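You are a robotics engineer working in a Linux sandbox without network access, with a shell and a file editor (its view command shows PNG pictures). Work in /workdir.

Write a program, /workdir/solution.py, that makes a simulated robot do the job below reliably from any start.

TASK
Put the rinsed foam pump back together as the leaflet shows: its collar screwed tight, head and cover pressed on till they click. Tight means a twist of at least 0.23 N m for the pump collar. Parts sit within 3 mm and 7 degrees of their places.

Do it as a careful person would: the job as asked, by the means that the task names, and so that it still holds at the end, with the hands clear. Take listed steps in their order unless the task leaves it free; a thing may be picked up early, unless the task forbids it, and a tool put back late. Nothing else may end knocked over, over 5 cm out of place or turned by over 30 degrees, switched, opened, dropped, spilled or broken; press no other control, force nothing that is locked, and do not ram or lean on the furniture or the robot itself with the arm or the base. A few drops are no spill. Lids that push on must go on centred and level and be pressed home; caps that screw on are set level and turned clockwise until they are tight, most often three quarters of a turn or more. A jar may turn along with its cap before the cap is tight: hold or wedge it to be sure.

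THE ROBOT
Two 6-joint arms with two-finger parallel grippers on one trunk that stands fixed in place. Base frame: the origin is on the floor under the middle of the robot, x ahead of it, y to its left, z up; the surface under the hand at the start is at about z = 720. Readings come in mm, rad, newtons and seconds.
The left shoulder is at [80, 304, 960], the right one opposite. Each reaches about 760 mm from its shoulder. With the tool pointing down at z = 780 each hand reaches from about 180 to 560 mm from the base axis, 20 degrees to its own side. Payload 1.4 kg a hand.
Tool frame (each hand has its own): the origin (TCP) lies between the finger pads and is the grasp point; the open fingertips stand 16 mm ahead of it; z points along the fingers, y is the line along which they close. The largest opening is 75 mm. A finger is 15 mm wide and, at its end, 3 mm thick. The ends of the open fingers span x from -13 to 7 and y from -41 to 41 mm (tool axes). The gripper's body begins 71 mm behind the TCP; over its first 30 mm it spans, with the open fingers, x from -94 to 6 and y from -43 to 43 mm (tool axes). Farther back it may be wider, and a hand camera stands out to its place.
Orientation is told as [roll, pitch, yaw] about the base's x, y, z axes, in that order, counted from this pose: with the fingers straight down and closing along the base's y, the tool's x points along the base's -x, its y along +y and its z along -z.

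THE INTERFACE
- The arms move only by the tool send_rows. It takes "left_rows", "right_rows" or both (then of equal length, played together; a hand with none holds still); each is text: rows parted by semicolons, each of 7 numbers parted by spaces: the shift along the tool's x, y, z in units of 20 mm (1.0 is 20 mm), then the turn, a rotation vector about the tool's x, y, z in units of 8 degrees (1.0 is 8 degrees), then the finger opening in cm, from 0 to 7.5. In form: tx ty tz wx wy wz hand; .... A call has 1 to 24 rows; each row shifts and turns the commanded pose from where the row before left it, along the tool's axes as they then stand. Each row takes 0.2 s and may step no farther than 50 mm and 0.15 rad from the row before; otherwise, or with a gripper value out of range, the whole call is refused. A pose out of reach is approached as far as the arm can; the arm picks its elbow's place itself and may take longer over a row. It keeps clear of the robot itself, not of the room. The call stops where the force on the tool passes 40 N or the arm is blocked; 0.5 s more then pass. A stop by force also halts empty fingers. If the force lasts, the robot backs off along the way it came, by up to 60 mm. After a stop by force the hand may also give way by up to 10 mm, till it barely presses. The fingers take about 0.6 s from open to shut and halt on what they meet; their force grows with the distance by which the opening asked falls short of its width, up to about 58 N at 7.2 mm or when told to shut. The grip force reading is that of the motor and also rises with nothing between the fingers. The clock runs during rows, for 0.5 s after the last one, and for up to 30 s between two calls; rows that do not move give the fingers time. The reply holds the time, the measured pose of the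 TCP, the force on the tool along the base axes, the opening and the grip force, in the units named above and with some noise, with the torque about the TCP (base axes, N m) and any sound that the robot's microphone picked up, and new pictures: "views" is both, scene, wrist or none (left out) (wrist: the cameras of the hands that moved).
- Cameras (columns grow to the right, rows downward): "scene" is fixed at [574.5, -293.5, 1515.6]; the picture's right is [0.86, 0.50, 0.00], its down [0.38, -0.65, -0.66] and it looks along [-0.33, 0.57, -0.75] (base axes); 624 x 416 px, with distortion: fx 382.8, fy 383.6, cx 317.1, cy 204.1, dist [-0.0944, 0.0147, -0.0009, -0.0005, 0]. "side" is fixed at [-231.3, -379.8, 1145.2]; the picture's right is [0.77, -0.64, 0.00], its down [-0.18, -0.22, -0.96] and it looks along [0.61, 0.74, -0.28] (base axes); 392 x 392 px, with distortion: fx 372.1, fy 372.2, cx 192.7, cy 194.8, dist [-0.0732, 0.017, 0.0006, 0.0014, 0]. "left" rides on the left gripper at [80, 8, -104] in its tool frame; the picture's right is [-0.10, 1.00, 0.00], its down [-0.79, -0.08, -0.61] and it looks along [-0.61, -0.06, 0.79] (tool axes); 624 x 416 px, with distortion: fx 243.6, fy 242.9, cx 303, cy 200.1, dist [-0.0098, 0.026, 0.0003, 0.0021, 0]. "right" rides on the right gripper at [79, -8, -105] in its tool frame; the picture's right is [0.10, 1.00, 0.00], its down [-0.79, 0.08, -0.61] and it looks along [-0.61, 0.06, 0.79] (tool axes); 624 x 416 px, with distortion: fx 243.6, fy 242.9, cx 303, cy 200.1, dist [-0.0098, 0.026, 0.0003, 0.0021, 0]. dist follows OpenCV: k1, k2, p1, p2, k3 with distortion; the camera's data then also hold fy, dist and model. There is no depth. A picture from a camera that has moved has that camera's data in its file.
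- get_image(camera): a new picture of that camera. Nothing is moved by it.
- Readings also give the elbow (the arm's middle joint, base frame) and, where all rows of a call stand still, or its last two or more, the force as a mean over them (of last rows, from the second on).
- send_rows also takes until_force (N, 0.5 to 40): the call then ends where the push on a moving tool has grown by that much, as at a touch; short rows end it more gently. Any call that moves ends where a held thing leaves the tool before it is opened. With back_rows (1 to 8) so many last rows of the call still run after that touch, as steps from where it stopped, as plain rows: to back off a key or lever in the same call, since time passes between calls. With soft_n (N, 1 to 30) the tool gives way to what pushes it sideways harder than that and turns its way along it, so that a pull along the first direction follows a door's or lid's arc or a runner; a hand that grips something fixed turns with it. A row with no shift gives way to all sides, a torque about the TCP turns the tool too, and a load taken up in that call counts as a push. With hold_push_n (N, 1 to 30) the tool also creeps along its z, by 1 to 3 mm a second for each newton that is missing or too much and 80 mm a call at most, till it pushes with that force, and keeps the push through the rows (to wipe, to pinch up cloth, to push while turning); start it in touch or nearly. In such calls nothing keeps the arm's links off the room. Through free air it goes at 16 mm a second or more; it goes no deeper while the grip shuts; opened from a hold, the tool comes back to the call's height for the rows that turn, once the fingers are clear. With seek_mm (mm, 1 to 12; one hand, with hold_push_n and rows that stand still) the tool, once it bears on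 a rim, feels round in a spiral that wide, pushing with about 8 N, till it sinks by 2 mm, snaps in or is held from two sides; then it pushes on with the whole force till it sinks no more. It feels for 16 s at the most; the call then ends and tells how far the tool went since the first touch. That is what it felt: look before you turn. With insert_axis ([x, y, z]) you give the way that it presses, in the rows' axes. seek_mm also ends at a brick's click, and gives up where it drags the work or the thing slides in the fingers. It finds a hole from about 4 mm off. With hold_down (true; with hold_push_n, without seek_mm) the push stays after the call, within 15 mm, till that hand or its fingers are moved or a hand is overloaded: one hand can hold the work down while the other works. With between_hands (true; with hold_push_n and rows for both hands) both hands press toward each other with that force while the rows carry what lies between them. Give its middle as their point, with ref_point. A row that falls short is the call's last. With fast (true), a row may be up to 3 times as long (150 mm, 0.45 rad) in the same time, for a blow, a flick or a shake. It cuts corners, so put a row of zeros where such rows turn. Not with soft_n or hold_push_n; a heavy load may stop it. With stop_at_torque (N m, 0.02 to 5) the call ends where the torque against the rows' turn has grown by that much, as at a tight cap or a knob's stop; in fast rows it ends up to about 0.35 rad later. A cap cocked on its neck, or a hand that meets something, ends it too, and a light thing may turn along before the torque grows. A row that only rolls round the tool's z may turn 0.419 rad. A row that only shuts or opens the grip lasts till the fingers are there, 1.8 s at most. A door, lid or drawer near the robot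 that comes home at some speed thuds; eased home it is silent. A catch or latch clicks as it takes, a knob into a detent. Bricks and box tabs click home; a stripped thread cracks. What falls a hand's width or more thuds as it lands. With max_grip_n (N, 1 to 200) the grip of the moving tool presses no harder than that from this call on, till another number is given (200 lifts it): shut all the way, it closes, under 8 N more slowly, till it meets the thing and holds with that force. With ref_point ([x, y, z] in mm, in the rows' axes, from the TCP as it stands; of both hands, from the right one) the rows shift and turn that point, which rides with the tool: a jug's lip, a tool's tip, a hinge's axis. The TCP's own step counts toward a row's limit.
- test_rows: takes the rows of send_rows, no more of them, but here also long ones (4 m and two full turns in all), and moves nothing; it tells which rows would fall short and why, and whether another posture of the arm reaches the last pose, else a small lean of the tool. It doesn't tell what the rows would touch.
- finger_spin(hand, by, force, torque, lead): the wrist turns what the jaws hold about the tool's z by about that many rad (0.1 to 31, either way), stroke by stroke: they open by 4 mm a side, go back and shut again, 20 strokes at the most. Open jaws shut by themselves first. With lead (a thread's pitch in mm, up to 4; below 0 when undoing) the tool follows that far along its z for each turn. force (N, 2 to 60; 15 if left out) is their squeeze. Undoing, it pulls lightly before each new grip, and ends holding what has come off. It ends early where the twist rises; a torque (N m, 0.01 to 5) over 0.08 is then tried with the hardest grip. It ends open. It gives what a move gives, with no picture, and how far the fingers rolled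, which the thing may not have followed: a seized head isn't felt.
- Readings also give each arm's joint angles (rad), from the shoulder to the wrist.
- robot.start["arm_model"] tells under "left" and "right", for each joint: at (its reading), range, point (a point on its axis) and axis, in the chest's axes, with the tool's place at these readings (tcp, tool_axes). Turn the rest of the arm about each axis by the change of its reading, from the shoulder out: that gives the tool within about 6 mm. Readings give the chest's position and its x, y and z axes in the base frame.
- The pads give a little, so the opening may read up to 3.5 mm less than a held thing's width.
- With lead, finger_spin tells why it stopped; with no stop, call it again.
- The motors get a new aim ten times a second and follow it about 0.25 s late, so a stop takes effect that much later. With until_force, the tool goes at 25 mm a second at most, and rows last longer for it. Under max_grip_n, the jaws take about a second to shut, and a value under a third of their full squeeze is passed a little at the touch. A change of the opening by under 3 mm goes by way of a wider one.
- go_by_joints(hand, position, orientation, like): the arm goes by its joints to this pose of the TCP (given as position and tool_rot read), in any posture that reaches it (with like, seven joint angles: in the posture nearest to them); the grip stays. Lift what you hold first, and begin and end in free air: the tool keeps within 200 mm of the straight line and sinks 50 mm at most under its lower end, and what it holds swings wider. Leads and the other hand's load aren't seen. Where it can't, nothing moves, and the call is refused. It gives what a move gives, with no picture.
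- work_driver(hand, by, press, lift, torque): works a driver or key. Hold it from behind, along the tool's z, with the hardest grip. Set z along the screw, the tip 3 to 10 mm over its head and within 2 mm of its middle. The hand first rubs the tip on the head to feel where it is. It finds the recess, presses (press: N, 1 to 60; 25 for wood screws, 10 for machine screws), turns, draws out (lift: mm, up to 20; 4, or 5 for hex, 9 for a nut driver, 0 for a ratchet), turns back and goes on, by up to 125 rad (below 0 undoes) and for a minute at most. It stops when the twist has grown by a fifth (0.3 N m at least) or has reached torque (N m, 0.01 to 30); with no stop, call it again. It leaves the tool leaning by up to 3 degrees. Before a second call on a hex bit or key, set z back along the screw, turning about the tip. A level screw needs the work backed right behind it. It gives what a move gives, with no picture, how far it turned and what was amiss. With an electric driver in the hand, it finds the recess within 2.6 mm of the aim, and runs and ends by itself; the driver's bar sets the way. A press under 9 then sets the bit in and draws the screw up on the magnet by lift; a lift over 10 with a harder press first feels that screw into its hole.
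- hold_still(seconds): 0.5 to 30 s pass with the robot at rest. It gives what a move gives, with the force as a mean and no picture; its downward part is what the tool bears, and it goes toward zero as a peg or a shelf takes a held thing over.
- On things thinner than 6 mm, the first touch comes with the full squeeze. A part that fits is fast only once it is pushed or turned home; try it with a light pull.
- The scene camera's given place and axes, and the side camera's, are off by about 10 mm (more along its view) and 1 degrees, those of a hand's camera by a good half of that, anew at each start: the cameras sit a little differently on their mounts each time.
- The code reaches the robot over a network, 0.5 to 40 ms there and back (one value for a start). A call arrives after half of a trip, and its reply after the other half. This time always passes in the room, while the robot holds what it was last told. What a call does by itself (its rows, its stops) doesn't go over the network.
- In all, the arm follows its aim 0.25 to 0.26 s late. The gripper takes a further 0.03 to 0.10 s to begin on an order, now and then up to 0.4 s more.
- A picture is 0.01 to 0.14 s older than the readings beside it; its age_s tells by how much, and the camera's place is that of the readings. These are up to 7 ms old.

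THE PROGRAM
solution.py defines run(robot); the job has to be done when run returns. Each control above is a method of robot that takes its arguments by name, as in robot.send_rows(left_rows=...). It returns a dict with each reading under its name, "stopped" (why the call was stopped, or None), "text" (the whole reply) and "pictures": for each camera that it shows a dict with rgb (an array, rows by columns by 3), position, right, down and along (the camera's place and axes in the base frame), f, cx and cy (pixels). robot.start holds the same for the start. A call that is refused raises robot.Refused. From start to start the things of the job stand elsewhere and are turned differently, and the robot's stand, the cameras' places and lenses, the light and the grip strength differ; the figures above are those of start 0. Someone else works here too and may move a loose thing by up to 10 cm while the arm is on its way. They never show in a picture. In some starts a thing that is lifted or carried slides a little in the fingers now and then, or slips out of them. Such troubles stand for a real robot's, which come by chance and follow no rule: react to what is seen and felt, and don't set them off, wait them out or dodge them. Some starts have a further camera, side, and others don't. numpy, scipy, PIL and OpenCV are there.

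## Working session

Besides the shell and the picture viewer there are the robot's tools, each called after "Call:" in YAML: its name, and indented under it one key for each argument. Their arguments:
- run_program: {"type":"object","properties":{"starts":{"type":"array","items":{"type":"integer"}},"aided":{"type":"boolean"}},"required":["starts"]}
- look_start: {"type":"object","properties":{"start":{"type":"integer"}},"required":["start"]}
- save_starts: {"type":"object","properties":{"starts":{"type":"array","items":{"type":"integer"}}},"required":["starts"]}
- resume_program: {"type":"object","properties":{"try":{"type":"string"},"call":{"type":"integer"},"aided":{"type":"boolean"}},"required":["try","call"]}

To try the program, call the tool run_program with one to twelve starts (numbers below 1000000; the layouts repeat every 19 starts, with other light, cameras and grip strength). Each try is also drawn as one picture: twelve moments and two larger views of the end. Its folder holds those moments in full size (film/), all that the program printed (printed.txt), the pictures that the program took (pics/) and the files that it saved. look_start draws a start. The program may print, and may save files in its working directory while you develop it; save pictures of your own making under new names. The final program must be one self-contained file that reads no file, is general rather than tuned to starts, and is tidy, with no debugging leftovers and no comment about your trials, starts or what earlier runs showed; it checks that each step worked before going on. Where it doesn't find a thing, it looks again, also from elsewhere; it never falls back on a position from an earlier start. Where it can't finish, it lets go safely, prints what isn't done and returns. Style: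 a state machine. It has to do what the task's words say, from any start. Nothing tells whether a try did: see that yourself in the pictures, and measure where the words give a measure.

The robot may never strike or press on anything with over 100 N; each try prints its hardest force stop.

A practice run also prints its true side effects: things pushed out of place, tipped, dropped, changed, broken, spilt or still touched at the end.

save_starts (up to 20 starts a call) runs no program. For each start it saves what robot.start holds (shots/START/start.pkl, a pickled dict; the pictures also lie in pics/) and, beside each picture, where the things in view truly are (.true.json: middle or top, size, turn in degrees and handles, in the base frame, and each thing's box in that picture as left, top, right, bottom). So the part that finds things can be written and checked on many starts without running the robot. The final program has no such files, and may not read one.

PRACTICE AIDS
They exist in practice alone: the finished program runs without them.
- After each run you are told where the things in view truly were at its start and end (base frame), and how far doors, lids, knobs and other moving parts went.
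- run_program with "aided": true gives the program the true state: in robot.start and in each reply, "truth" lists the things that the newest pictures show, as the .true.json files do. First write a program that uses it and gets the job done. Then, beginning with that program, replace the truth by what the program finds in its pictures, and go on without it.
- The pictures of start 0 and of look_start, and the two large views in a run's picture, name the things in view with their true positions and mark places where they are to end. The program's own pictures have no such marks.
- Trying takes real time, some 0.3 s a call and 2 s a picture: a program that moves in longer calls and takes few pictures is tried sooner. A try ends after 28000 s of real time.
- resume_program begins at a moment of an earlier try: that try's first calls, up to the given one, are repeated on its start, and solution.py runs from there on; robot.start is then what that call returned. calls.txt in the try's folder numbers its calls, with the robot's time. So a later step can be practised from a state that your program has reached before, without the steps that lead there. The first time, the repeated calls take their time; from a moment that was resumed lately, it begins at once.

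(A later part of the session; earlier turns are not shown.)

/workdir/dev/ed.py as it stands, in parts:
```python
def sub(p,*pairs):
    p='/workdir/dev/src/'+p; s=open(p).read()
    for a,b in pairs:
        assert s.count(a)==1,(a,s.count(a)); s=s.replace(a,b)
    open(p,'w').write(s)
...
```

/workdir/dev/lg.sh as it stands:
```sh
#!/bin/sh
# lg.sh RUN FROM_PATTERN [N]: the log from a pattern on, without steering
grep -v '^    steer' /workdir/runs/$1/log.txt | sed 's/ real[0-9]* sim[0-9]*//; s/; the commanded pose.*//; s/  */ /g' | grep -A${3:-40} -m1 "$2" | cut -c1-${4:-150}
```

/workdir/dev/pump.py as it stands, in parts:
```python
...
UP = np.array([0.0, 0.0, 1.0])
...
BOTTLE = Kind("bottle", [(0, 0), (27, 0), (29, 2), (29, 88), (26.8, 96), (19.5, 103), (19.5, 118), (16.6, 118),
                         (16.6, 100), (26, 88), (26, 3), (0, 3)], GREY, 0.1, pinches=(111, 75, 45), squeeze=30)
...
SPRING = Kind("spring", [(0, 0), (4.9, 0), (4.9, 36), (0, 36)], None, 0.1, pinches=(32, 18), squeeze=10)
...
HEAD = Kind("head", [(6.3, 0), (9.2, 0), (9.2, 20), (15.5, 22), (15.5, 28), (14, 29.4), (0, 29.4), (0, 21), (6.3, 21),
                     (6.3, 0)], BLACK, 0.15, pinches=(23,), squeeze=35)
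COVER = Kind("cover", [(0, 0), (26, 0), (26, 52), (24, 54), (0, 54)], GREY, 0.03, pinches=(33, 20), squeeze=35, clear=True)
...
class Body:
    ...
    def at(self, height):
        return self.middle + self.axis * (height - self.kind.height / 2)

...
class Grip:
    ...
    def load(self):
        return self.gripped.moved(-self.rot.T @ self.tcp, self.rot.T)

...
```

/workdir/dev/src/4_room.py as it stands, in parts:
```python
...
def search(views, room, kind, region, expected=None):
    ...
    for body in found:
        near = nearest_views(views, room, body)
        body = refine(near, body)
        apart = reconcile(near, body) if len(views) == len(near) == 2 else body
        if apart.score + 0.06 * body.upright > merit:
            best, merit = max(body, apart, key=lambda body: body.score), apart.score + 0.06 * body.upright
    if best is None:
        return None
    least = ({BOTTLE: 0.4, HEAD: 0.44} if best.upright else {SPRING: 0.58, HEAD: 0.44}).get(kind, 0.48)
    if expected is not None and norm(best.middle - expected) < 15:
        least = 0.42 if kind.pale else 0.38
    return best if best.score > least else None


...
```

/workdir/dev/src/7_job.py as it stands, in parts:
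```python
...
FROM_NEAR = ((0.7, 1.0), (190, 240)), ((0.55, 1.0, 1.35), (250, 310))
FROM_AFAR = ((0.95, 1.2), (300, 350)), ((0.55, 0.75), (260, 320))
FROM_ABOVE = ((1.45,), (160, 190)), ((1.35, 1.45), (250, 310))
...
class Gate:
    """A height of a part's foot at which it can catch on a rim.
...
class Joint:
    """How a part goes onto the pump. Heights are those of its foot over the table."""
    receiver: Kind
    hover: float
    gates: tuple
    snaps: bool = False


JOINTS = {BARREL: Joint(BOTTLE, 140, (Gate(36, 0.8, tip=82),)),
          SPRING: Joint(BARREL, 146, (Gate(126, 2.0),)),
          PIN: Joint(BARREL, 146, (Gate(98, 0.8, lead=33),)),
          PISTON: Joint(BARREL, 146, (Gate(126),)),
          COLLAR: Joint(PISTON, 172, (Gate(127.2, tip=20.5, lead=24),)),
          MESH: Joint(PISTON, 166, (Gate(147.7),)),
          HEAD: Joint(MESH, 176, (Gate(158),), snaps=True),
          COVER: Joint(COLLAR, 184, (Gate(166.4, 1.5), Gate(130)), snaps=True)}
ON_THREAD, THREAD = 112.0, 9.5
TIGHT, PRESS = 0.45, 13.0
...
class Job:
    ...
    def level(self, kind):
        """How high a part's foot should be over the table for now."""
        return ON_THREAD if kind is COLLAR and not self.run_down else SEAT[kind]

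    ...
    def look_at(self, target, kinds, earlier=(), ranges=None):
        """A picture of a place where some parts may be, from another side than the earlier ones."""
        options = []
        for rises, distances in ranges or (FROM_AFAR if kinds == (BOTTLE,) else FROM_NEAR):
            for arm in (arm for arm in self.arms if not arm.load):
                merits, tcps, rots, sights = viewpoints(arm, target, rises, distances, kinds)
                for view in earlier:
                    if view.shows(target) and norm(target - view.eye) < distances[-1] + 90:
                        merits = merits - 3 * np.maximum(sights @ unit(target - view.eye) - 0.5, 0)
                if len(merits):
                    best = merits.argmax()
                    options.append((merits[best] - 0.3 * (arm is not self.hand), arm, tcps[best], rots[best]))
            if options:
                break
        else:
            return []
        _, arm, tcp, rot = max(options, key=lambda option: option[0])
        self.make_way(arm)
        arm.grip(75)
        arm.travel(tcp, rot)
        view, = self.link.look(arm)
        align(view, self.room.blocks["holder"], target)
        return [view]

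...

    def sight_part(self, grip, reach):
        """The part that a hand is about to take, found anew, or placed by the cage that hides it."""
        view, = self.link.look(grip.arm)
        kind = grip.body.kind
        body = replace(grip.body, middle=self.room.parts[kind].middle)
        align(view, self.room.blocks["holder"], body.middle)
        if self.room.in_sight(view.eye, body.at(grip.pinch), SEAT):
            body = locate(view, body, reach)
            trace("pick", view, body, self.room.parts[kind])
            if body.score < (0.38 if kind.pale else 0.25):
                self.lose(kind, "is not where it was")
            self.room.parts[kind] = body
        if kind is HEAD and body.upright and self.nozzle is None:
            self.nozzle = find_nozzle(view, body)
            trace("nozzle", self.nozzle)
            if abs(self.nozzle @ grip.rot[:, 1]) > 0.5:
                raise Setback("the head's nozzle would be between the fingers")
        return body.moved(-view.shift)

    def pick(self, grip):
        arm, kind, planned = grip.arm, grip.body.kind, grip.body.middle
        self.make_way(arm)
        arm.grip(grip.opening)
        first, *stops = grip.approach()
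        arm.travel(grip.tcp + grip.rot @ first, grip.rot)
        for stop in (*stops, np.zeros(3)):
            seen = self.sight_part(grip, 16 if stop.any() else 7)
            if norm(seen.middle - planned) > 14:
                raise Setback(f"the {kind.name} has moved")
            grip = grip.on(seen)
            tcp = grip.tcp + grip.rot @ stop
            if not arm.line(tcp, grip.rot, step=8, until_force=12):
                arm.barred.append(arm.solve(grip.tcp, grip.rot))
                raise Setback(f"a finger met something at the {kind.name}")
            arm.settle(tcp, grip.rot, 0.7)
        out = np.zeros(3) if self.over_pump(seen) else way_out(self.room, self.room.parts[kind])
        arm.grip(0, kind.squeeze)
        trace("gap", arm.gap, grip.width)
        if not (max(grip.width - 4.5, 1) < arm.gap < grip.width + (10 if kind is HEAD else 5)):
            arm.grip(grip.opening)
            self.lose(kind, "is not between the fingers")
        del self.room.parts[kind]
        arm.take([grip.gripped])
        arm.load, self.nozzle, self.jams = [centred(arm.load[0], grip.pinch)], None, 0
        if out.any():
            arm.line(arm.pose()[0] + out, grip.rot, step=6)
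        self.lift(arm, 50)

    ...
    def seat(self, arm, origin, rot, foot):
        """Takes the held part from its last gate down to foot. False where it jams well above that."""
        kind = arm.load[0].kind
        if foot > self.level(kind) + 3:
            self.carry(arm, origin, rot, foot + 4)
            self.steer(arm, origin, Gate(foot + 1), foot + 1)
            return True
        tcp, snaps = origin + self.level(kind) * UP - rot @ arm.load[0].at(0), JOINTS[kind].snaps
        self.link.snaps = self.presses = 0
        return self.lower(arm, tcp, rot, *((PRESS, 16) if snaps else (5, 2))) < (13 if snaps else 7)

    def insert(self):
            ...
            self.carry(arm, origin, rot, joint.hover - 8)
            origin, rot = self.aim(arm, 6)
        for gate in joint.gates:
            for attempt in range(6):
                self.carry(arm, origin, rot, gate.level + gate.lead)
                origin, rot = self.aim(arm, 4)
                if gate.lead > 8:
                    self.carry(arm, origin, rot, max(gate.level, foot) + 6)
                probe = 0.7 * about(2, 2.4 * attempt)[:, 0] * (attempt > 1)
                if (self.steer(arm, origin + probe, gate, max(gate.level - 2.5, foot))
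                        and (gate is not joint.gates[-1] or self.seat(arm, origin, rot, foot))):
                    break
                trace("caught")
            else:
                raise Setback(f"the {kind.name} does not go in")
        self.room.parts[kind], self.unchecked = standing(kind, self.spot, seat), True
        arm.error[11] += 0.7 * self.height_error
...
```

View /tmp/m.png

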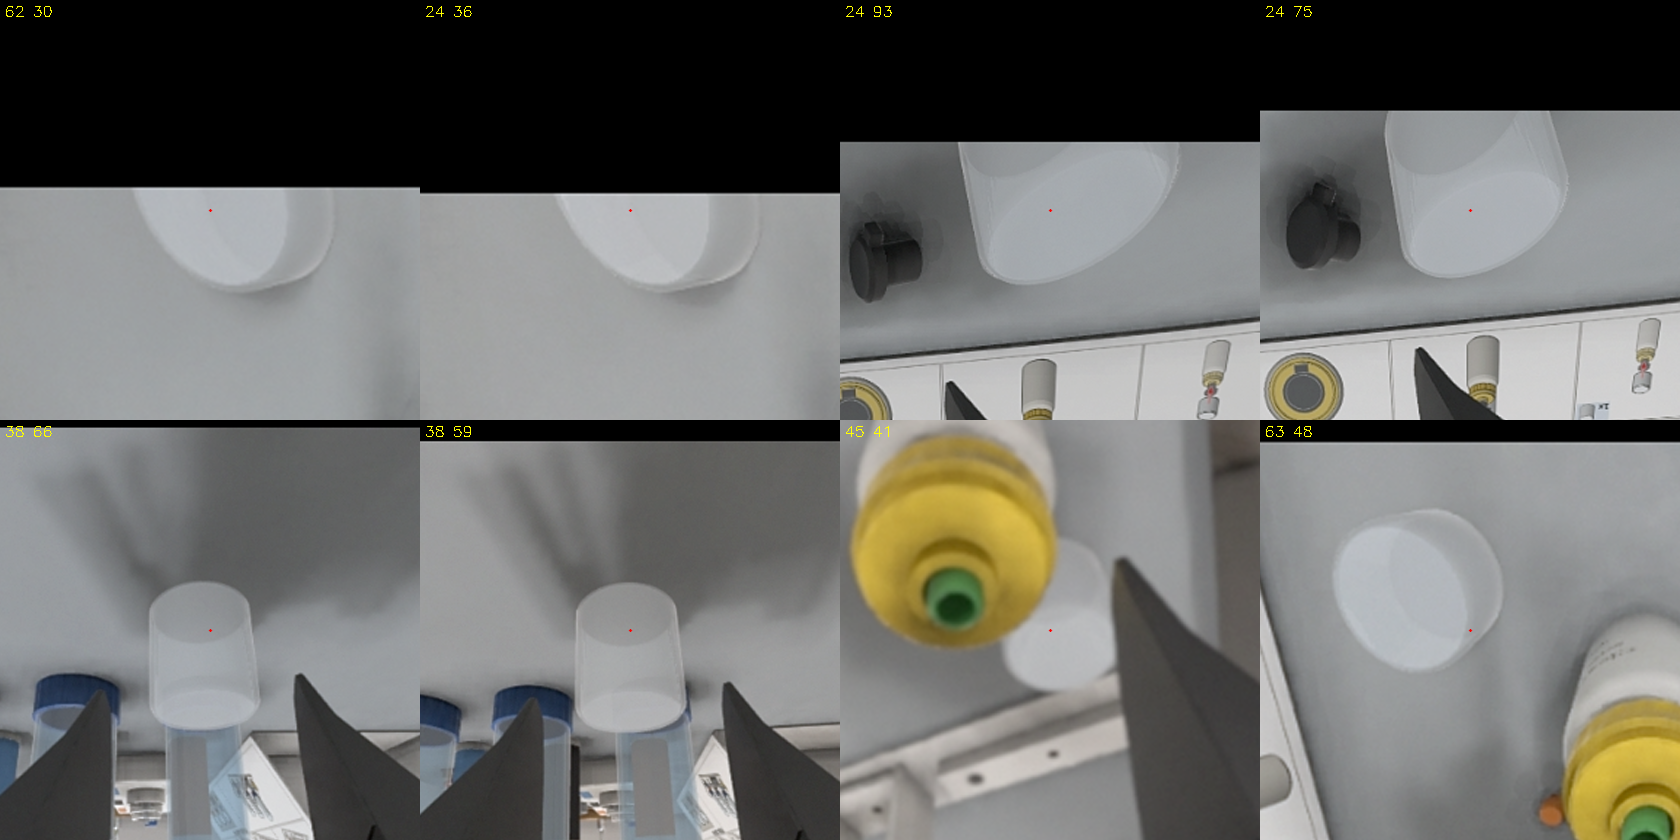

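```bash
cd /workdir/dev; cat > e1.py <<'E'
from ed import *
sub('7_job.py',('''FROM_AFAR if kinds == (BOTTLE,) else FROM_NEAR''','''FROM_AFAR if kinds in ((BOTTLE,), (COVER,)) else FROM_NEAR'''),
('''FROM_AFAR = ((0.95, 1.2), (300, 350)), ((0.55, 0.75), (260, 320))''','''FROM_AFAR = ((0.95, 1.2), (300, 350)), ((0.85, 1.1), (200, 250)), ((0.55, 0.75), (260, 320))'''))
sub('4_room.py',('''else {SPRING: 0.58, HEAD: 0.44})''','''else {SPRING: 0.58, COVER: 0.55, HEAD: 0.44})'''))
E
python3 e1.py; sh build.sh; sh lg.sh 043_start61 "FETCH barrel" 60 230 | grep -v "^ gap" | cut -c1-170; grep -A3 -m3 caught /workdir/runs/043_start61/log.txt | grep steer | cut -c1-400
```

```text
FETCH barrel call66
 grip l pinch60 play22 aside0 skew0.0 lean1.65 m1.8 goal [258.5 191.7 732.8] [-0.3 -1. 0.1]
 006_pick_barrel l d[ 1.8 -0.2 2.7] s0.67 tilt80 T[-4. 3.9 -1.3] 80
 007_pick_barrel l d[ 0.7 -0.8 1.8] s0.58 tilt80 T[-3.3 3.1 0.6] 80
PUT_DOWN barrel call80
 008_seen_barrel l d[-5.9 2.7 2.4] s0.66 tilt82 T[-2.4 -1.5 3.1] 80
 010 study(2) [251.8 192.5 731.9] s0.72 tilt78 T[-3.2 -3.5 -0.1] 80
FETCH barrel call102
 grip l pinch110 play22 aside0 skew0.0 lean1.20 m1.0 
 011_pick_barrel l d[-3. -0.6 1.9] s0.67 tilt78 T[-6.2 -4.1 1.8] 80
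 012_pick_barrel l d[ 1.5 -2.2 0.6] s0.64 tilt78 T[-4.6 -6.3 2.4] 80
INSERT barrel call118
 013_cmp_barrel m0.8/0.6/0.6/0.7 foot138.7 d[0.5 6.4] tilt2.2 lift0.7 bot0.61 bar0.85 T foot137 d[1. 5.] tilt2
 014_cmp_barrel m0.7/0.6/0.6/0.8 foot132.2 d[0.7 0.8] tilt0.3 lift1.1 bot0.61 bar0.84 T foot131 d[ 1. -1.] tilt1
 015_cmp_barrel m0.8/0.6/0.6/0.7 foot38.1 d[ 3.2 -0.2] tilt0.7 lift0.6 bot0.78 bar0.62 T foot38 d[ 2. -1.] tilt1
 caught
 016_cmp_barrel m0.8/0.6/0.6/0.7 foot40.0 d[1.5 0.2] tilt1.0 lift0.7 bot0.79 bar0.60 T foot40 d[-1. -1.] tilt2
 caught
 017_cmp_barrel m0.8/0.6/0.6/0.7 foot37.8 d[3.5 0.3] tilt1.9 lift0.6 bot0.79 bar0.62 T foot38 d[ 1. -1.] tilt2
 caught
 018_cmp_barrel m0.8/0.6/0.6/0.7 foot37.4 d[ 2.4 -0.1] tilt1.6 lift1.2 bot0.80 bar0.63 T foot37 d[ 1. -1.] tilt1
 caught
 019_cmp_barrel m0.8/0.6/0.6/0.7 foot39.8 d[ 0.1 -0.7] tilt0.5 lift1.2 bot0.82 bar0.59 T foot40 d[-2. -2.] tilt1
 caught
 020_cmp_barrel m0.8/0.6/0.6/0.7 foot38.9 d[ 1. -0.4] tilt0.5 lift0.5 bot0.79 bar0.60 T foot39 d[-1. -1.] tilt2
 caught
setback: the barrel does not go in
RECOVER barrel call210
INSERT barrel call211
 021_cmp_barrel m0.7/0.6/0.6/0.6 foot144.7 d[-2.8 0.9] tilt2.1 lift4.4 bot0.78 bar0.71 T foot143 d[-3. -1.] tilt2
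 022_cmp_barrel m0.7/0.6/0.6/0.7 foot132.7 d[-1.1 -0.9] tilt0.3 lift3.5 bot0.79 bar0.78 T foot132 d[-1. -3.] tilt0
 023_cmp_barrel m0.8/0.6/0.7/0.7 foot39.5 d[ 2.4 -0.6] tilt0.8 lift0.2 bot0.81 bar0.59 T foot39 d[ 2. -1.] tilt1
CHECK barrel call229
 024_cmp_barrel m1.0/0.8/0.7/0.8 CHECK -0.2 tilt0.6 bot0.88 bar0.95 T 0.0 tilt0
FETCH spring call230
 grip l pinch32 play22 aside0 skew0.0 lean0.00 m2.0 
 025_pick_spring l d[6. 4.9 0.1] s0.73 tilt0 T[-3.8 3.5 0.1] 0
 026_pick_spring l d[0.6 1.6 0.2] s0.69 tilt0 T[-3.2 5.1 0.3] 0
INSERT spring call246
 027_cmp_spring m1.8/0.6/1.5/0.7 foot149.1 d[-7.3 -4.5] tilt1.3 lift-2.6 bot0.88 bar0.90 spr0.68 T foot149 d[-8. -3.] tilt1
 028_cmp_spring m1.8/0.7/1.4/0.7 foot130.0 d[-0.1 0.3] tilt0.3 lift-2.7 bot0.85 bar0.90 spr0.60 T foot132 d[-1. 1.] tilt2
CHECK spring call269
 029_seen_barrel l d[2. 1. 0.] s1.86 tilt0 T[-5.6 1.7 0. ] 0
 bore 66.25 447.25
 029_peer_spring PEER [-0.3 -0.6 0. ] T[-5.6 2.7 0. ] 0
FETCH pin call274
 grip l pinch42 play22 aside0 skew0.0 lean0.00 m2.0 
 030_pick_pin l d[ 4.8 1.8 -0.1] s0.76 tilt0 T[-5.2 1.5 -0.1] 0
 031_pick_pin l d[1.8 0.2 0.6] s0.57 tilt0 T[-3.5 1.7 0.5] 0
INSERT pin call284
 032_cmp_pin m1.8/0.7/1.4/0.7 foot148.2 d[-0.1 2.7] tilt1.8 lift1.6 bot0.87 bar0.96 pin0.93 T foot148 d[1. 3.] tilt2
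 033_cmp_pin m1.7/0.7/1.3/0.7 foot129.5 d[1.3 0.5] tilt0.2 lift1.2 bot0.89 bar0.94 pin0.89 T foot129 d[2. 1.] tilt1
CHECK pin call316
 034_seen_barrel l d[ 0. -1. -0.] s1.84 tilt0 T[-5.4 0.9 -0. ] 0
 bore 69.25 447.25
 034_peer_pin PEER [-0.1 -1.4 0. ] T[-5.4 2.9 0. ] 0
FETCH piston call323
    steer 1.1/4.0/1 0.3/4.1/0 0.3/2.1/2 0.5/1.2/2 0.8/1.3/2 0.8/1.3/2 0.7/1.4/4 1.1/1.4/2 1.3/1.7/2 0.9/1.8/4 0.7/1.8/6 0.7/2.0/3 0.6/2.2/6 0.5/2.7/8
    steer 2.8/1.8/0 1.3/1.8/0 1.0/1.6/2 0.2/1.0/2 0.7/1.1/2 1.2/1.1/3 1.0/1.2/3 1.0/1.1/2 0.9/1.2/2 1.0/1.1/3 0.5/1.0/4 0.3/1.0/5 0.4/1.3/5 0.6/2.3/7
    steer 2.2/1.4/-1 2.3/1.5/2 0.1/1.6/1 0.3/1.4/3 0.8/1.2/3 0.3/1.9/4
```

```bash
cd /workdir/runs; for f in 03[89]_*/log.txt 04*/log.txt; do awk -v r=${f%/log.txt} '/^INSERT/{k=$2} /caught/{c[k]++} END{s=""; for(k in c) s=s" "k":"c[k]; if(s!="") print r,s}' $f; done; cat 03[89]_*/log.txt 04*/log.txt | grep "^setback" | sort | uniq -c | sort -rn
```

```text
038_start14  barrel:4 mesh:1 collar:2
038_start8  barrel:1 piston:1 collar:1
039_start10  collar:8
039_start13  barrel:48 collar:1
039_start16  cover:1 collar:1
039_start18  collar:3
040_start19  collar:7
040_start22  mesh:10
040_start24  cover:2
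041_start38  collar:5
041_start41  collar:9
041_start45  collar:5
043_start58  collar:2
043_start61  barrel:6
043_start62  collar:1
043_start63  collar:3
     19 setback: there is no room for the left arm where it should go
     14 setback: the bottle is nowhere to be seen
     13 setback: a motion was refused: row 1 steps farther than a row can; nothing moved
     11 setback: the bottle is not where it was
      7 setback: the spring cannot be gripped where it seems to be
      7 setback: the barrel does not go in
      6 setback: the mesh is not between the fingers
      6 setback: the head's nozzle would be between the fingers
      6 setback: the collar left the fingers
      5 setback: the spring is not where it seemed to be
      4 setback: the head is not between the fingers
      4 setback: the cover has moved
      3 setback: the spring is nowhere to be seen
      3 setback: the mesh left the fingers
      3 setback: the mesh is not where it was
      3 setback: the cover is not where it was
      3 setback: the collar does not go in
      3 setback: the bottle is not where it seemed to be
      3 setback: the barrel left the fingers
      2 setback: the spring is not on the pump
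      2 setback: the piston left the fingers
      2 setback: the piston is not where it was
      2 setback: the pin left the fingers
      2 setback: the mesh is nowhere to be seen
      2 setback: the head is not where it seemed to be
      2 setback: the collar is not between the fingers
      2 setback: the bottle left the fingers
      2 setback: the barrel is not seen in the fingers
      2 setback: the barrel did not stay as it was put
      2 setback: a pose is out of the left arm's reach
      1 setback: the spring left the fingers
      1 setback: the spring is not between the fingers
      1 setback: the piston is nowhere to be seen
      1 setback: the piston is not on the pump
      1 setback: the pin is nowhere to be seen
      1 setback: the pin is not seated
      1 setback: the pin cannot be gripped where it seems to be
      1 setback: the mesh is not seen in the fingers
      1 setback: the mesh is not on the pump
      1 setback: the mesh does not go in
      1 setback: the left arm could not get there
      1 setback: the head left the fingers
      1 setback: the head is not where it was
      1 setback: the cover left the fingers
      1 setback: the cover is nowhere to be seen
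      1 setback: the barrel is not where it seemed to be
      1 setback: a finger met something at the spring
```

```bash
cd /workdir/runs; for r in 041_start41 041_start38 043_start63; do echo $r; sed -n '/^FETCH collar/,/^SCREW/p' $r/log.txt | sed 's/ real[0-9]* sim[0-9]*//; s/  */ /g; s/bot0.*pis/pis/' | grep -v "caught\|pick_\|gap" | cut -c1-175 | head -28; done
```

```text
041_start41
FETCH collar call225
 grip l pinch9 play22 aside0 lean0.00 m2.0 
INSERT collar call240
 029_cmp_collar m1.6/0.7/1.6/0.7 foot170.4 d[-4.7 0.7] tilt1.9 lift2.2 pis0.70 col0.85 T foot172 d[-2. 0.] tilt2
 030_cmp_collar m1.3/0.7/1.3/0.7 foot151.3 d[ 1.1 -1.1] tilt0.8 lift1.9 pis0.85 col0.86 T foot154 d[ 3. -1.] tilt3
 steer 1.3/6.8/1 1.5/5.9/2 0.7/4.4/-1 1.3/2.0/0 0.4/1.8/0 1.4/0.5/-0 0.6/-0.4/0 0.2/-0.8/2 0.2/-2.0/1 5.0/12.3/5
 031_cmp_collar m1.3/0.7/1.3/0.7 foot151.9 d[0.6 0.4] tilt0.1 lift1.6 pis0.84 col0.88 T foot154 d[3. 1.] tilt3
 steer 0.9/5.1/-0 0.4/4.1/0 0.6/1.5/1 0.5/0.8/-0 0.9/0.6/0 0.6/0.3/-1 0.8/0.7/0 0.7/0.7/0 1.0/1.4/-1 1.0/1.4/0 1.0/1.4/1 0.6/0.4/0 1.1/-1.6/1 0.4/-1.7/2 1.6/-2.2/6 4.9/12.2/2 
 032_cmp_collar m1.3/0.7/1.2/0.7 foot150.8 d[-0.1 -0.2] tilt0.7 lift1.3 pis0.84 col0.86 T foot153 d[2. 0.] tilt3
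 steer 0.2/6.3/0 0.2/5.3/0 0.4/3.6/1 0.6/1.5/-0 0.4/1.2/0 0.5/0.2/0 0.5/0.2/0 0.5/-0.3/0 0.2/-1.1/0 4.8/12.1/4 9.0/11.5/8
 033_cmp_collar m1.3/0.7/1.3/0.7 foot151.5 d[ 0. -0.9] tilt0.1 lift1.4 pis0.80 col0.88 T foot154 d[3. 0.] tilt4
 steer 1.3/5.3/0 0.5/3.4/1 2.2/2.2/0 0.5/0.8/-1 0.1/0.7/1 1.3/-0.0/-0 0.3/-2.0/2 4.4/11.7/4 8.6/11.5/7
 034_cmp_collar m1.3/0.7/1.2/0.7 foot151.4 d[0.1 0.3] tilt0.2 lift1.3 pis0.79 col0.87 T foot154 d[3. 1.] tilt4
 steer 0.7/7.5/1 0.4/5.4/-0 0.3/3.6/0 0.5/1.8/1 0.6/0.7/-1 0.7/0.8/-1 0.7/0.8/0 0.5/1.5/0 0.5/1.5/1 0.5/1.5/-1 0.5/1.5/-1 0.4/1.0/0 0.7/-0.1/1 1.0/-1.8/2 4.7/12.0/3 9.0/11.7/5
 035_cmp_collar m1.3/0.7/1.2/0.7 foot151.5 d[-0.1 -0.2] tilt0.1 lift1.2 pis0.85 col0.87 T foot154 d[2. 1.] tilt4
 steer 1.2/5.4/1 0.2/4.9/1 1.0/2.9/0 0.2/0.8/1 0.2/-0.2/0 0.2/-2.4/2 4.7/12.0/3 8.7/11.3/5
setback: the collar does not go in
RECOVER collar call357
INSERT collar call358
 036_cmp_collar m1.6/0.7/1.6/0.7 foot174.7 d[-1.8 1.1] tilt0.3 lift1.6 pis0.67 col0.83 T foot177 d[0. 2.] tilt4
 037_cmp_collar m1.1/0.7/1.2/0.7 foot150.0 d[ 1.8 -0.3] tilt0.5 lift1.4 pis0.78 col0.93 T foot152 d[4. 0.] tilt4
 steer 0.9/6.9/1 0.2/5.0/0 0.2/4.1/0 0.7/1.8/0 0.5/1.7/0 0.5/1.7/1 0.3/0.7/1 0.6/-1.2/1 1.0/-2.3/3 4.3/11.6/4 8.2/11.2/8
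 038_cmp_collar m1.2/0.7/1.2/0.7 foot151.3 d[0.7 0.1] tilt0.5 lift1.4 pis0.79 col0.88 T foot154 d[2. 1.] tilt3
 steer 0.7/6.0/0 0.6/4.3/0 1.0/2.3/1 0.2/0.4/0 0.8/-1.2/0 0.3/-2.0/3 4.2/11.5/3 8.1/11.2/5
 039_cmp_collar m1.4/0.7/1.3/0.7 foot152.4 d[-0.7 -0.9] tilt0.2 lift1.3 pis0.81 col0.86 T foot155 d[1. 0.] tilt4
 steer 1.2/5.7/2 0.7/3.6/1 0.1/1.8/0 0.4/-0.1/1 0.4/-1.9/2 4.7/12.0/5
 040_cmp_collar m1.2/0.7/1.3/0.7 foot151.0 d[1.1 0.1] tilt0.3 lift1.3 pis0.79 col0.88 T foot153 d[3. 1.] tilt4
 steer 0.5/5.9/1 0.5/4.2/0 0.4/2.4/0 0.8/0.5/-1 0.8/0.3/0 0.6/0.6/0 0.2/1.2/-0 1.3/0.7/-1 0.2/-0.2/0 0.7/-1.4/0 1.1/-2.4/0 1.1/8.4/1 0.0/3.8/0 0.9/2.0/1 2.3/0.7/2 2.2/-1.8/4
041_start38
FETCH collar call237
 grip l pinch9 play22 aside0 lean0.00 m2.0 
INSERT collar call253
 029_cmp_collar m1.4/0.8/1.6/0.7 foot176.0 d[-0.7 1.9] tilt1.9 lift2.2 pis0.76 col0.97 T foot176 d[2. 3.] tilt2
 030_cmp_collar m0.8/0.8/1.2/0.7 foot150.6 d[ 2.2 -1.3] tilt0.0 lift2.4 pis0.73 col0.97 T foot151 d[4. 0.] tilt1
 steer 0.7/5.6/-0 0.6/4.4/0 0.3/3.0/0 0.4/1.1/1 0.4/-1.0/1 5.2/12.5/5
 031_cmp_collar m1.0/0.8/1.2/0.6 foot151.4 d[-1.1 0.2] tilt0.2 lift1.9 pis0.58 col0.96 T foot152 d[1. 1.] tilt2
 steer 0.9/4.9/-1 0.7/3.2/2 0.6/1.9/0 0.1/1.2/1 0.4/0.0/1 0.4/-0.1/3 0.5/-0.1/4 0.7/-0.4/6
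 032_cmp_collar m1.0/0.8/1.2/0.6 foot151.7 d[-0.7 0.7] tilt0.4 lift1.8 pis0.68 col0.97 T foot152 d[1. 2.] tilt2
 steer 0.6/6.5/1 0.9/4.9/0 0.6/2.4/1 0.3/1.3/1 0.5/0.0/2 0.5/-0.3/4 0.4/-0.5/5 1.5/-0.7/6
 033_cmp_collar m1.0/0.8/1.2/0.7 foot152.0 d[1.4 1. ] tilt0.8 lift1.9 pis0.71 col0.97 T foot153 d[2. 2.] tilt1
 steer 1.1/5.2/1 0.9/4.4/0 0.8/2.7/0 0.5/0.9/-0 0.7/0.7/-1 1.0/1.0/-0 0.5/0.9/0 0.5/0.9/-0 0.9/1.0/-0 1.0/1.0/0 0.3/1.2/1 0.5/-0.4/0 0.5/-1.0/0 0.1/-2.0/3 4.8/12.1/1 9.5/12.0/
 034_cmp_collar m0.9/0.8/1.2/0.7 foot152.4 d[ 0.1 -0.1] tilt0.2 lift2.2 pis0.65 col0.97 T foot153 d[2. 1.] tilt2
 steer 1.6/6.5/-0 0.6/4.6/1 0.6/3.6/1 0.6/1.5/0 0.6/1.5/1 0.4/0.2/1 0.2/0.1/2 0.7/-0.3/4 0.7/-0.4/6
 035_cmp_collar m0.9/0.8/1.1/0.7 foot150.1 d[0.3 0.4] tilt0.4 lift2.2 pis0.67 col0.96 T foot151 d[1. 1.] tilt1
 steer 1.4/5.4/-0 1.5/3.6/-0 0.7/1.8/1 0.6/1.2/0 0.3/0.4/0 1.3/-1.0/-0 1.3/-1.8/0 0.6/7.9/0 1.0/5.6/2 3.7/5.6/3 6.2/5.4/6
CHECK collar call354
 036_cmp_collar m1.3/0.8/0.8/0.7 CHECK 4.5 tilt0.9 pis0.91 col0.93 T 6.0 tilt0
SCREW mesh call355
043_start63
FETCH collar call312
 grip l pinch9 play22 aside0 skew0.0 lean0.15 m1.7 
INSERT collar call327
 041_cmp_collar m1.7/0.8/2.1/0.8 foot171.9 d[-4.3 -2.4] tilt1.0 lift3.3 pis0.85 col0.82 T foot172 d[-4. -2.] tilt2
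 042_cmp_collar m1.1/0.8/1.9/0.9 foot150.8 d[ 0.7 -1.6] tilt0.1 lift3.5 pis0.83 col0.87 T foot151 d[ 1. -1.] tilt1
 steer 0.5/4.8/-0 1.0/4.8/0 0.9/2.4/-0 0.5/1.2/0 0.0/1.4/1 0.6/-0.1/2 0.5/-0.3/2 0.2/-0.5/2 0.1/-0.5/4
 043_cmp_collar m1.0/0.8/1.8/0.9 foot152.0 d[-0.1 0.8] tilt0.3 lift3.5 pis0.80 col0.86 T foot152 d[0. 2.] tilt1
 steer 1.0/5.3/0 0.6/4.1/1 0.0/2.1/1 0.8/0.3/0 0.3/-0.0/0 0.3/-0.0/2 0.4/-0.3/1 0.4/-0.8/2
 044_cmp_collar m1.1/0.8/1.9/0.9 foot151.5 d[0.2 0.6] tilt0.2 lift3.8 pis0.88 col0.86 T foot152 d[0. 1.] tilt1
 steer 1.0/6.5/0 0.5/5.6/0 0.6/5.0/-0 0.7/2.6/1 0.6/1.0/-0 0.9/0.6/-1 0.6/0.8/-0 0.6/0.8/0 0.7/0.6/0 0.6/0.7/-0 0.6/0.6/0 0.5/0.6/0 0.0/0.4/2 0.5/-0.1/1 0.2/-0.4/2 0.3/-0.9/4
 045_cmp_collar m1.1/0.8/1.8/0.9 foot149.9 d[0.8 0.6] tilt0.3 lift3.4 pis0.87 col0.88 T foot150 d[1. 2.] tilt1
 steer 1.0/5.4/0 0.8/3.2/0 0.5/0.9/-0 0.7/1.1/-0 0.7/1.0/-1 0.7/0.7/0 0.6/1.3/0 0.7/1.2/-0 0.7/1.2/-0 1.0/1.2/-0 0.2/1.0/1 0.9/-0.5/-1 0.5/-1.2/0 0.2/-2.0/0 0.0/6.2/1 0.0/3.4/
CHECK collar call414
 046_cmp_collar m1.6/0.8/1.0/0.8 CHECK 4.9 tilt1.0 pis0.89 col0.86 T 6.0 tilt0
SCREW mesh call415
```

```bash
cd /workdir/dev; python3 - <<'E'
import cv2,numpy as np
a=[cv2.imread(f) for f in ('/workdir/runs/041_start41/ov/031_cmp_collar.jpg','/workdir/runs/041_start38/ov/032_cmp_collar.jpg')]
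im=np.vstack([cv2.resize(x,None,fx=1.7,fy=1.7,interpolation=cv2.INTER_CUBIC) for x in a]); cv2.imwrite('/tmp/m.png',im); print(im.shape)
E
```

```text
(1428, 1428, 3)
```

View /tmp/m.png

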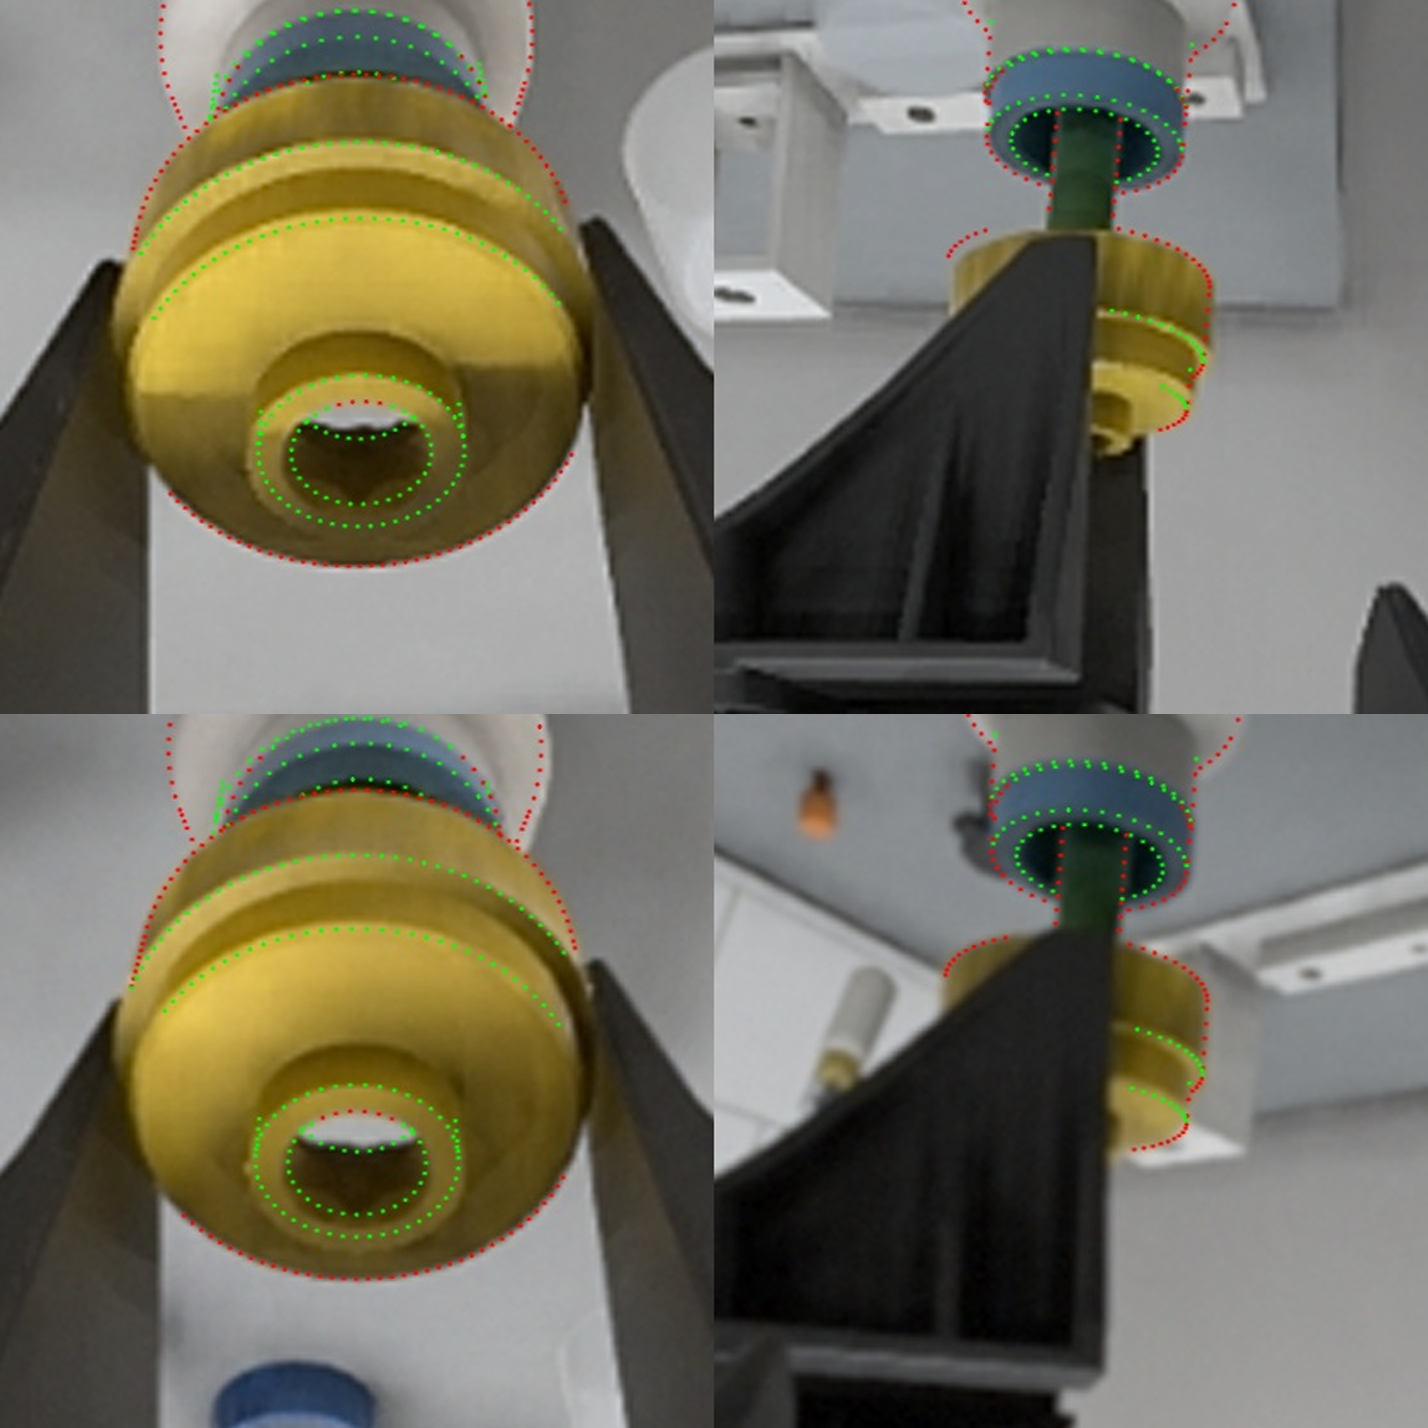

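```bash
cd /workdir/dev; cat > e1.py <<'E'
from ed import *
sub('7_job.py',
('''    """How a part goes onto the pump. Heights are those of its foot over the table."""''',
 '''    """How a part goes onto the pump. Heights are those of its foot over the table.

    Past its last gate, the part is guided: it may be let go up to slack mm over its seat.
    """'''),
('''    gates: tuple
    snaps''','''    gates: tuple
    slack: float = 7.0
    snaps'''),
('''tip=20.5, lead=24),)),''','''tip=20.5, lead=24),), slack=13.5),'''),
('''(Gate(158),), snaps=True)''','''(Gate(158),), slack=13, snaps=True)'''),
('''Gate(130)), snaps=True)''','''Gate(130)), slack=13, snaps=True)'''),
('''        tcp, snaps = origin + self.level(kind) * UP - rot @ arm.load[0].at(0), JOINTS[kind].snaps
''','''        tcp, joint = origin + self.level(kind) * UP - rot @ arm.load[0].at(0), JOINTS[kind]
'''),
('''*((PRESS, 16) if snaps else (5, 2))) < (13 if snaps else 7)''','''*((PRESS, 16) if joint.snaps else (5, 2))) < joint.slack'''),
('''probe = 0.7 * about''','''probe = min(1.6 * gate.within, 1.4) * about'''))
E
python3 e1.py; sh build.sh; sh lg.sh 043_start63 "FETCH barrel" 14 200; sh lg.sh 043_start67 "study(2) \[25" 22 170
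```

```text
FETCH barrel call67
 grip l pinch60 play22 aside0 skew0.0 lean1.65 m1.7 goal [241.5 121.7 732.8] [ 0.3 -1. 0.1]
 006_pick_barrel l d[-0.4 -0.9 1.5] s0.65 tilt81 T[ 20.7 -13.8 1.7] 80
 007_pick_barrel l d[-0.3 -1.6 0.7] s0.58 tilt82 T[ 20.3 -15.4 2.4] 80
 gap 14.7 15.2
PUT_DOWN barrel call83
 [84] stopped in row 9 (left hand): the held thing left the tool
setback: the barrel left the fingers
RECOVER barrel call84
 008 hunt barrel at [490. 220.] [497.4 221.2 733.1] s0.61 tilt83 T[ 18.4 -14.8 1.1] 80 T [479. 236. 732.]
 010 study(2) [499.2 224. 732.4] s0.78 tilt80 T[ 20.2 -12. 0.4] 80
 012 study(2) [499.7 223.3 730.9] s0.74 tilt80 T[ 20.7 -12.7 -1.1] 80
FETCH barrel call103
 grip l pinch60 play22 aside0 skew0.0 lean1.65 m1.6 goal [241.5 121.7 732.8] [ 0.3 -1. 0.1]
 013_pick_barrel l d[-0.6 0.2 2.5] s0.67 tilt81 T[ 20.1 -12.5 1.4] 80
 013 study(2) [250.6 303.8 727.8] s0.58 tilt94 T[-3.4 -1.2 0.8] 99
FETCH spring call114
 grip l pinch18 play22 aside0 skew0.0 lean1.35 m-0.9 goal [270. 230. 724.9] [1. 0. 0.]
 014_pick_spring l d[2. 0.5 0.7] s0.62 tilt94 T[-1.4 -0.7 1.6] 99
 015_pick_spring l d[-1.6 0.7 3.2] s0.68 tilt93 T[-3. 0. 4.8] 99
 gap 13.9 10.0
PUT_DOWN spring call126
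 016_seen_spring l d[ 5.2 -1.5 2.9] s0.71 tilt90 T[-4.8 -2.5 2.8] 90
 018 study(2) [275.1 230.5 724.3] s0.63 tilt99 T[-4.9 -0.5 -0.7] 90
FETCH spring call142
 grip l pinch32 play22 aside0 skew0.0 lean1.65 m1.9 goal [270. 230. 724.9] [ 0.5 -0.9 0. ]
 019_pick_spring l d[-0.8 -0. 5.1] s0.74 tilt99 T[-5.8 -0.5 4.5] 90
 020_pick_spring l d[-1. -1.1 3.9] s0.74 tilt99 T[-6.7 -1.6 8.4] 90
 gap 9.1 10.0
PUT_DOWN spring call154
 021_seen_spring l d[ 1.1 -3. 1.4] s0.64 tilt90 T[-4.9 -1. 1.3] 90
 023 study(2) [272. 225.9 727.2] s0.75 tilt88 T[-4. -2.1 2.2] 90
FETCH spring call174
 grip l pinch32 play22 aside0 skew0.0 lean1.35 m1.8 
 024_pick_spring l d[0.5 1.4 0.6] s0.62 tilt92 T[-3.5 -0.7 2.8] 90
 025_pick_spring l d[ 0.3 -0.4 -1.2] s0.69 tilt92 T[-3.2 -1.1 1.6] 90
 gap 8.5 10.0
INSERT spring call188
```

```bash
cd /workdir/dev; cat > e1.py <<'E'
from ed import *
sub('7_job.py',
('''    def sight_part(self, grip, reach):''','''    def sight_part(self, grip, level, reach):'''),
('''middle=self.room.parts[kind].middle)''','''middle=np.r_[self.room.parts[kind].middle[:2], level])'''),
('''self.sight_part(grip, 16 if''','''self.sight_part(grip, planned[2], 16 if'''))
E
python3 e1.py; sh build.sh; python3 t_dry.py 10 14 | cut -c1-250
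```

```text
10 bot:l p111 o22 a0 l0.9 m0.6 SHIFT | bar:l p110 o22 a0 l1.2 m1.0 | at[280.  10.] | spr:l p32 o22 a-3 l1.8 m0.1 SHIFT | at[300. 180.] | hea:l p23 o22 a0 l0.4 m1.3 | hea:l p23 o22 a0 l0.0 m1.3 | N OK calls 381 t43
14 at[338. 202.] | spr:l p32 o22 a0 l0.0 m-1.8 | at[320. 160.] | OK calls 336 t30
```

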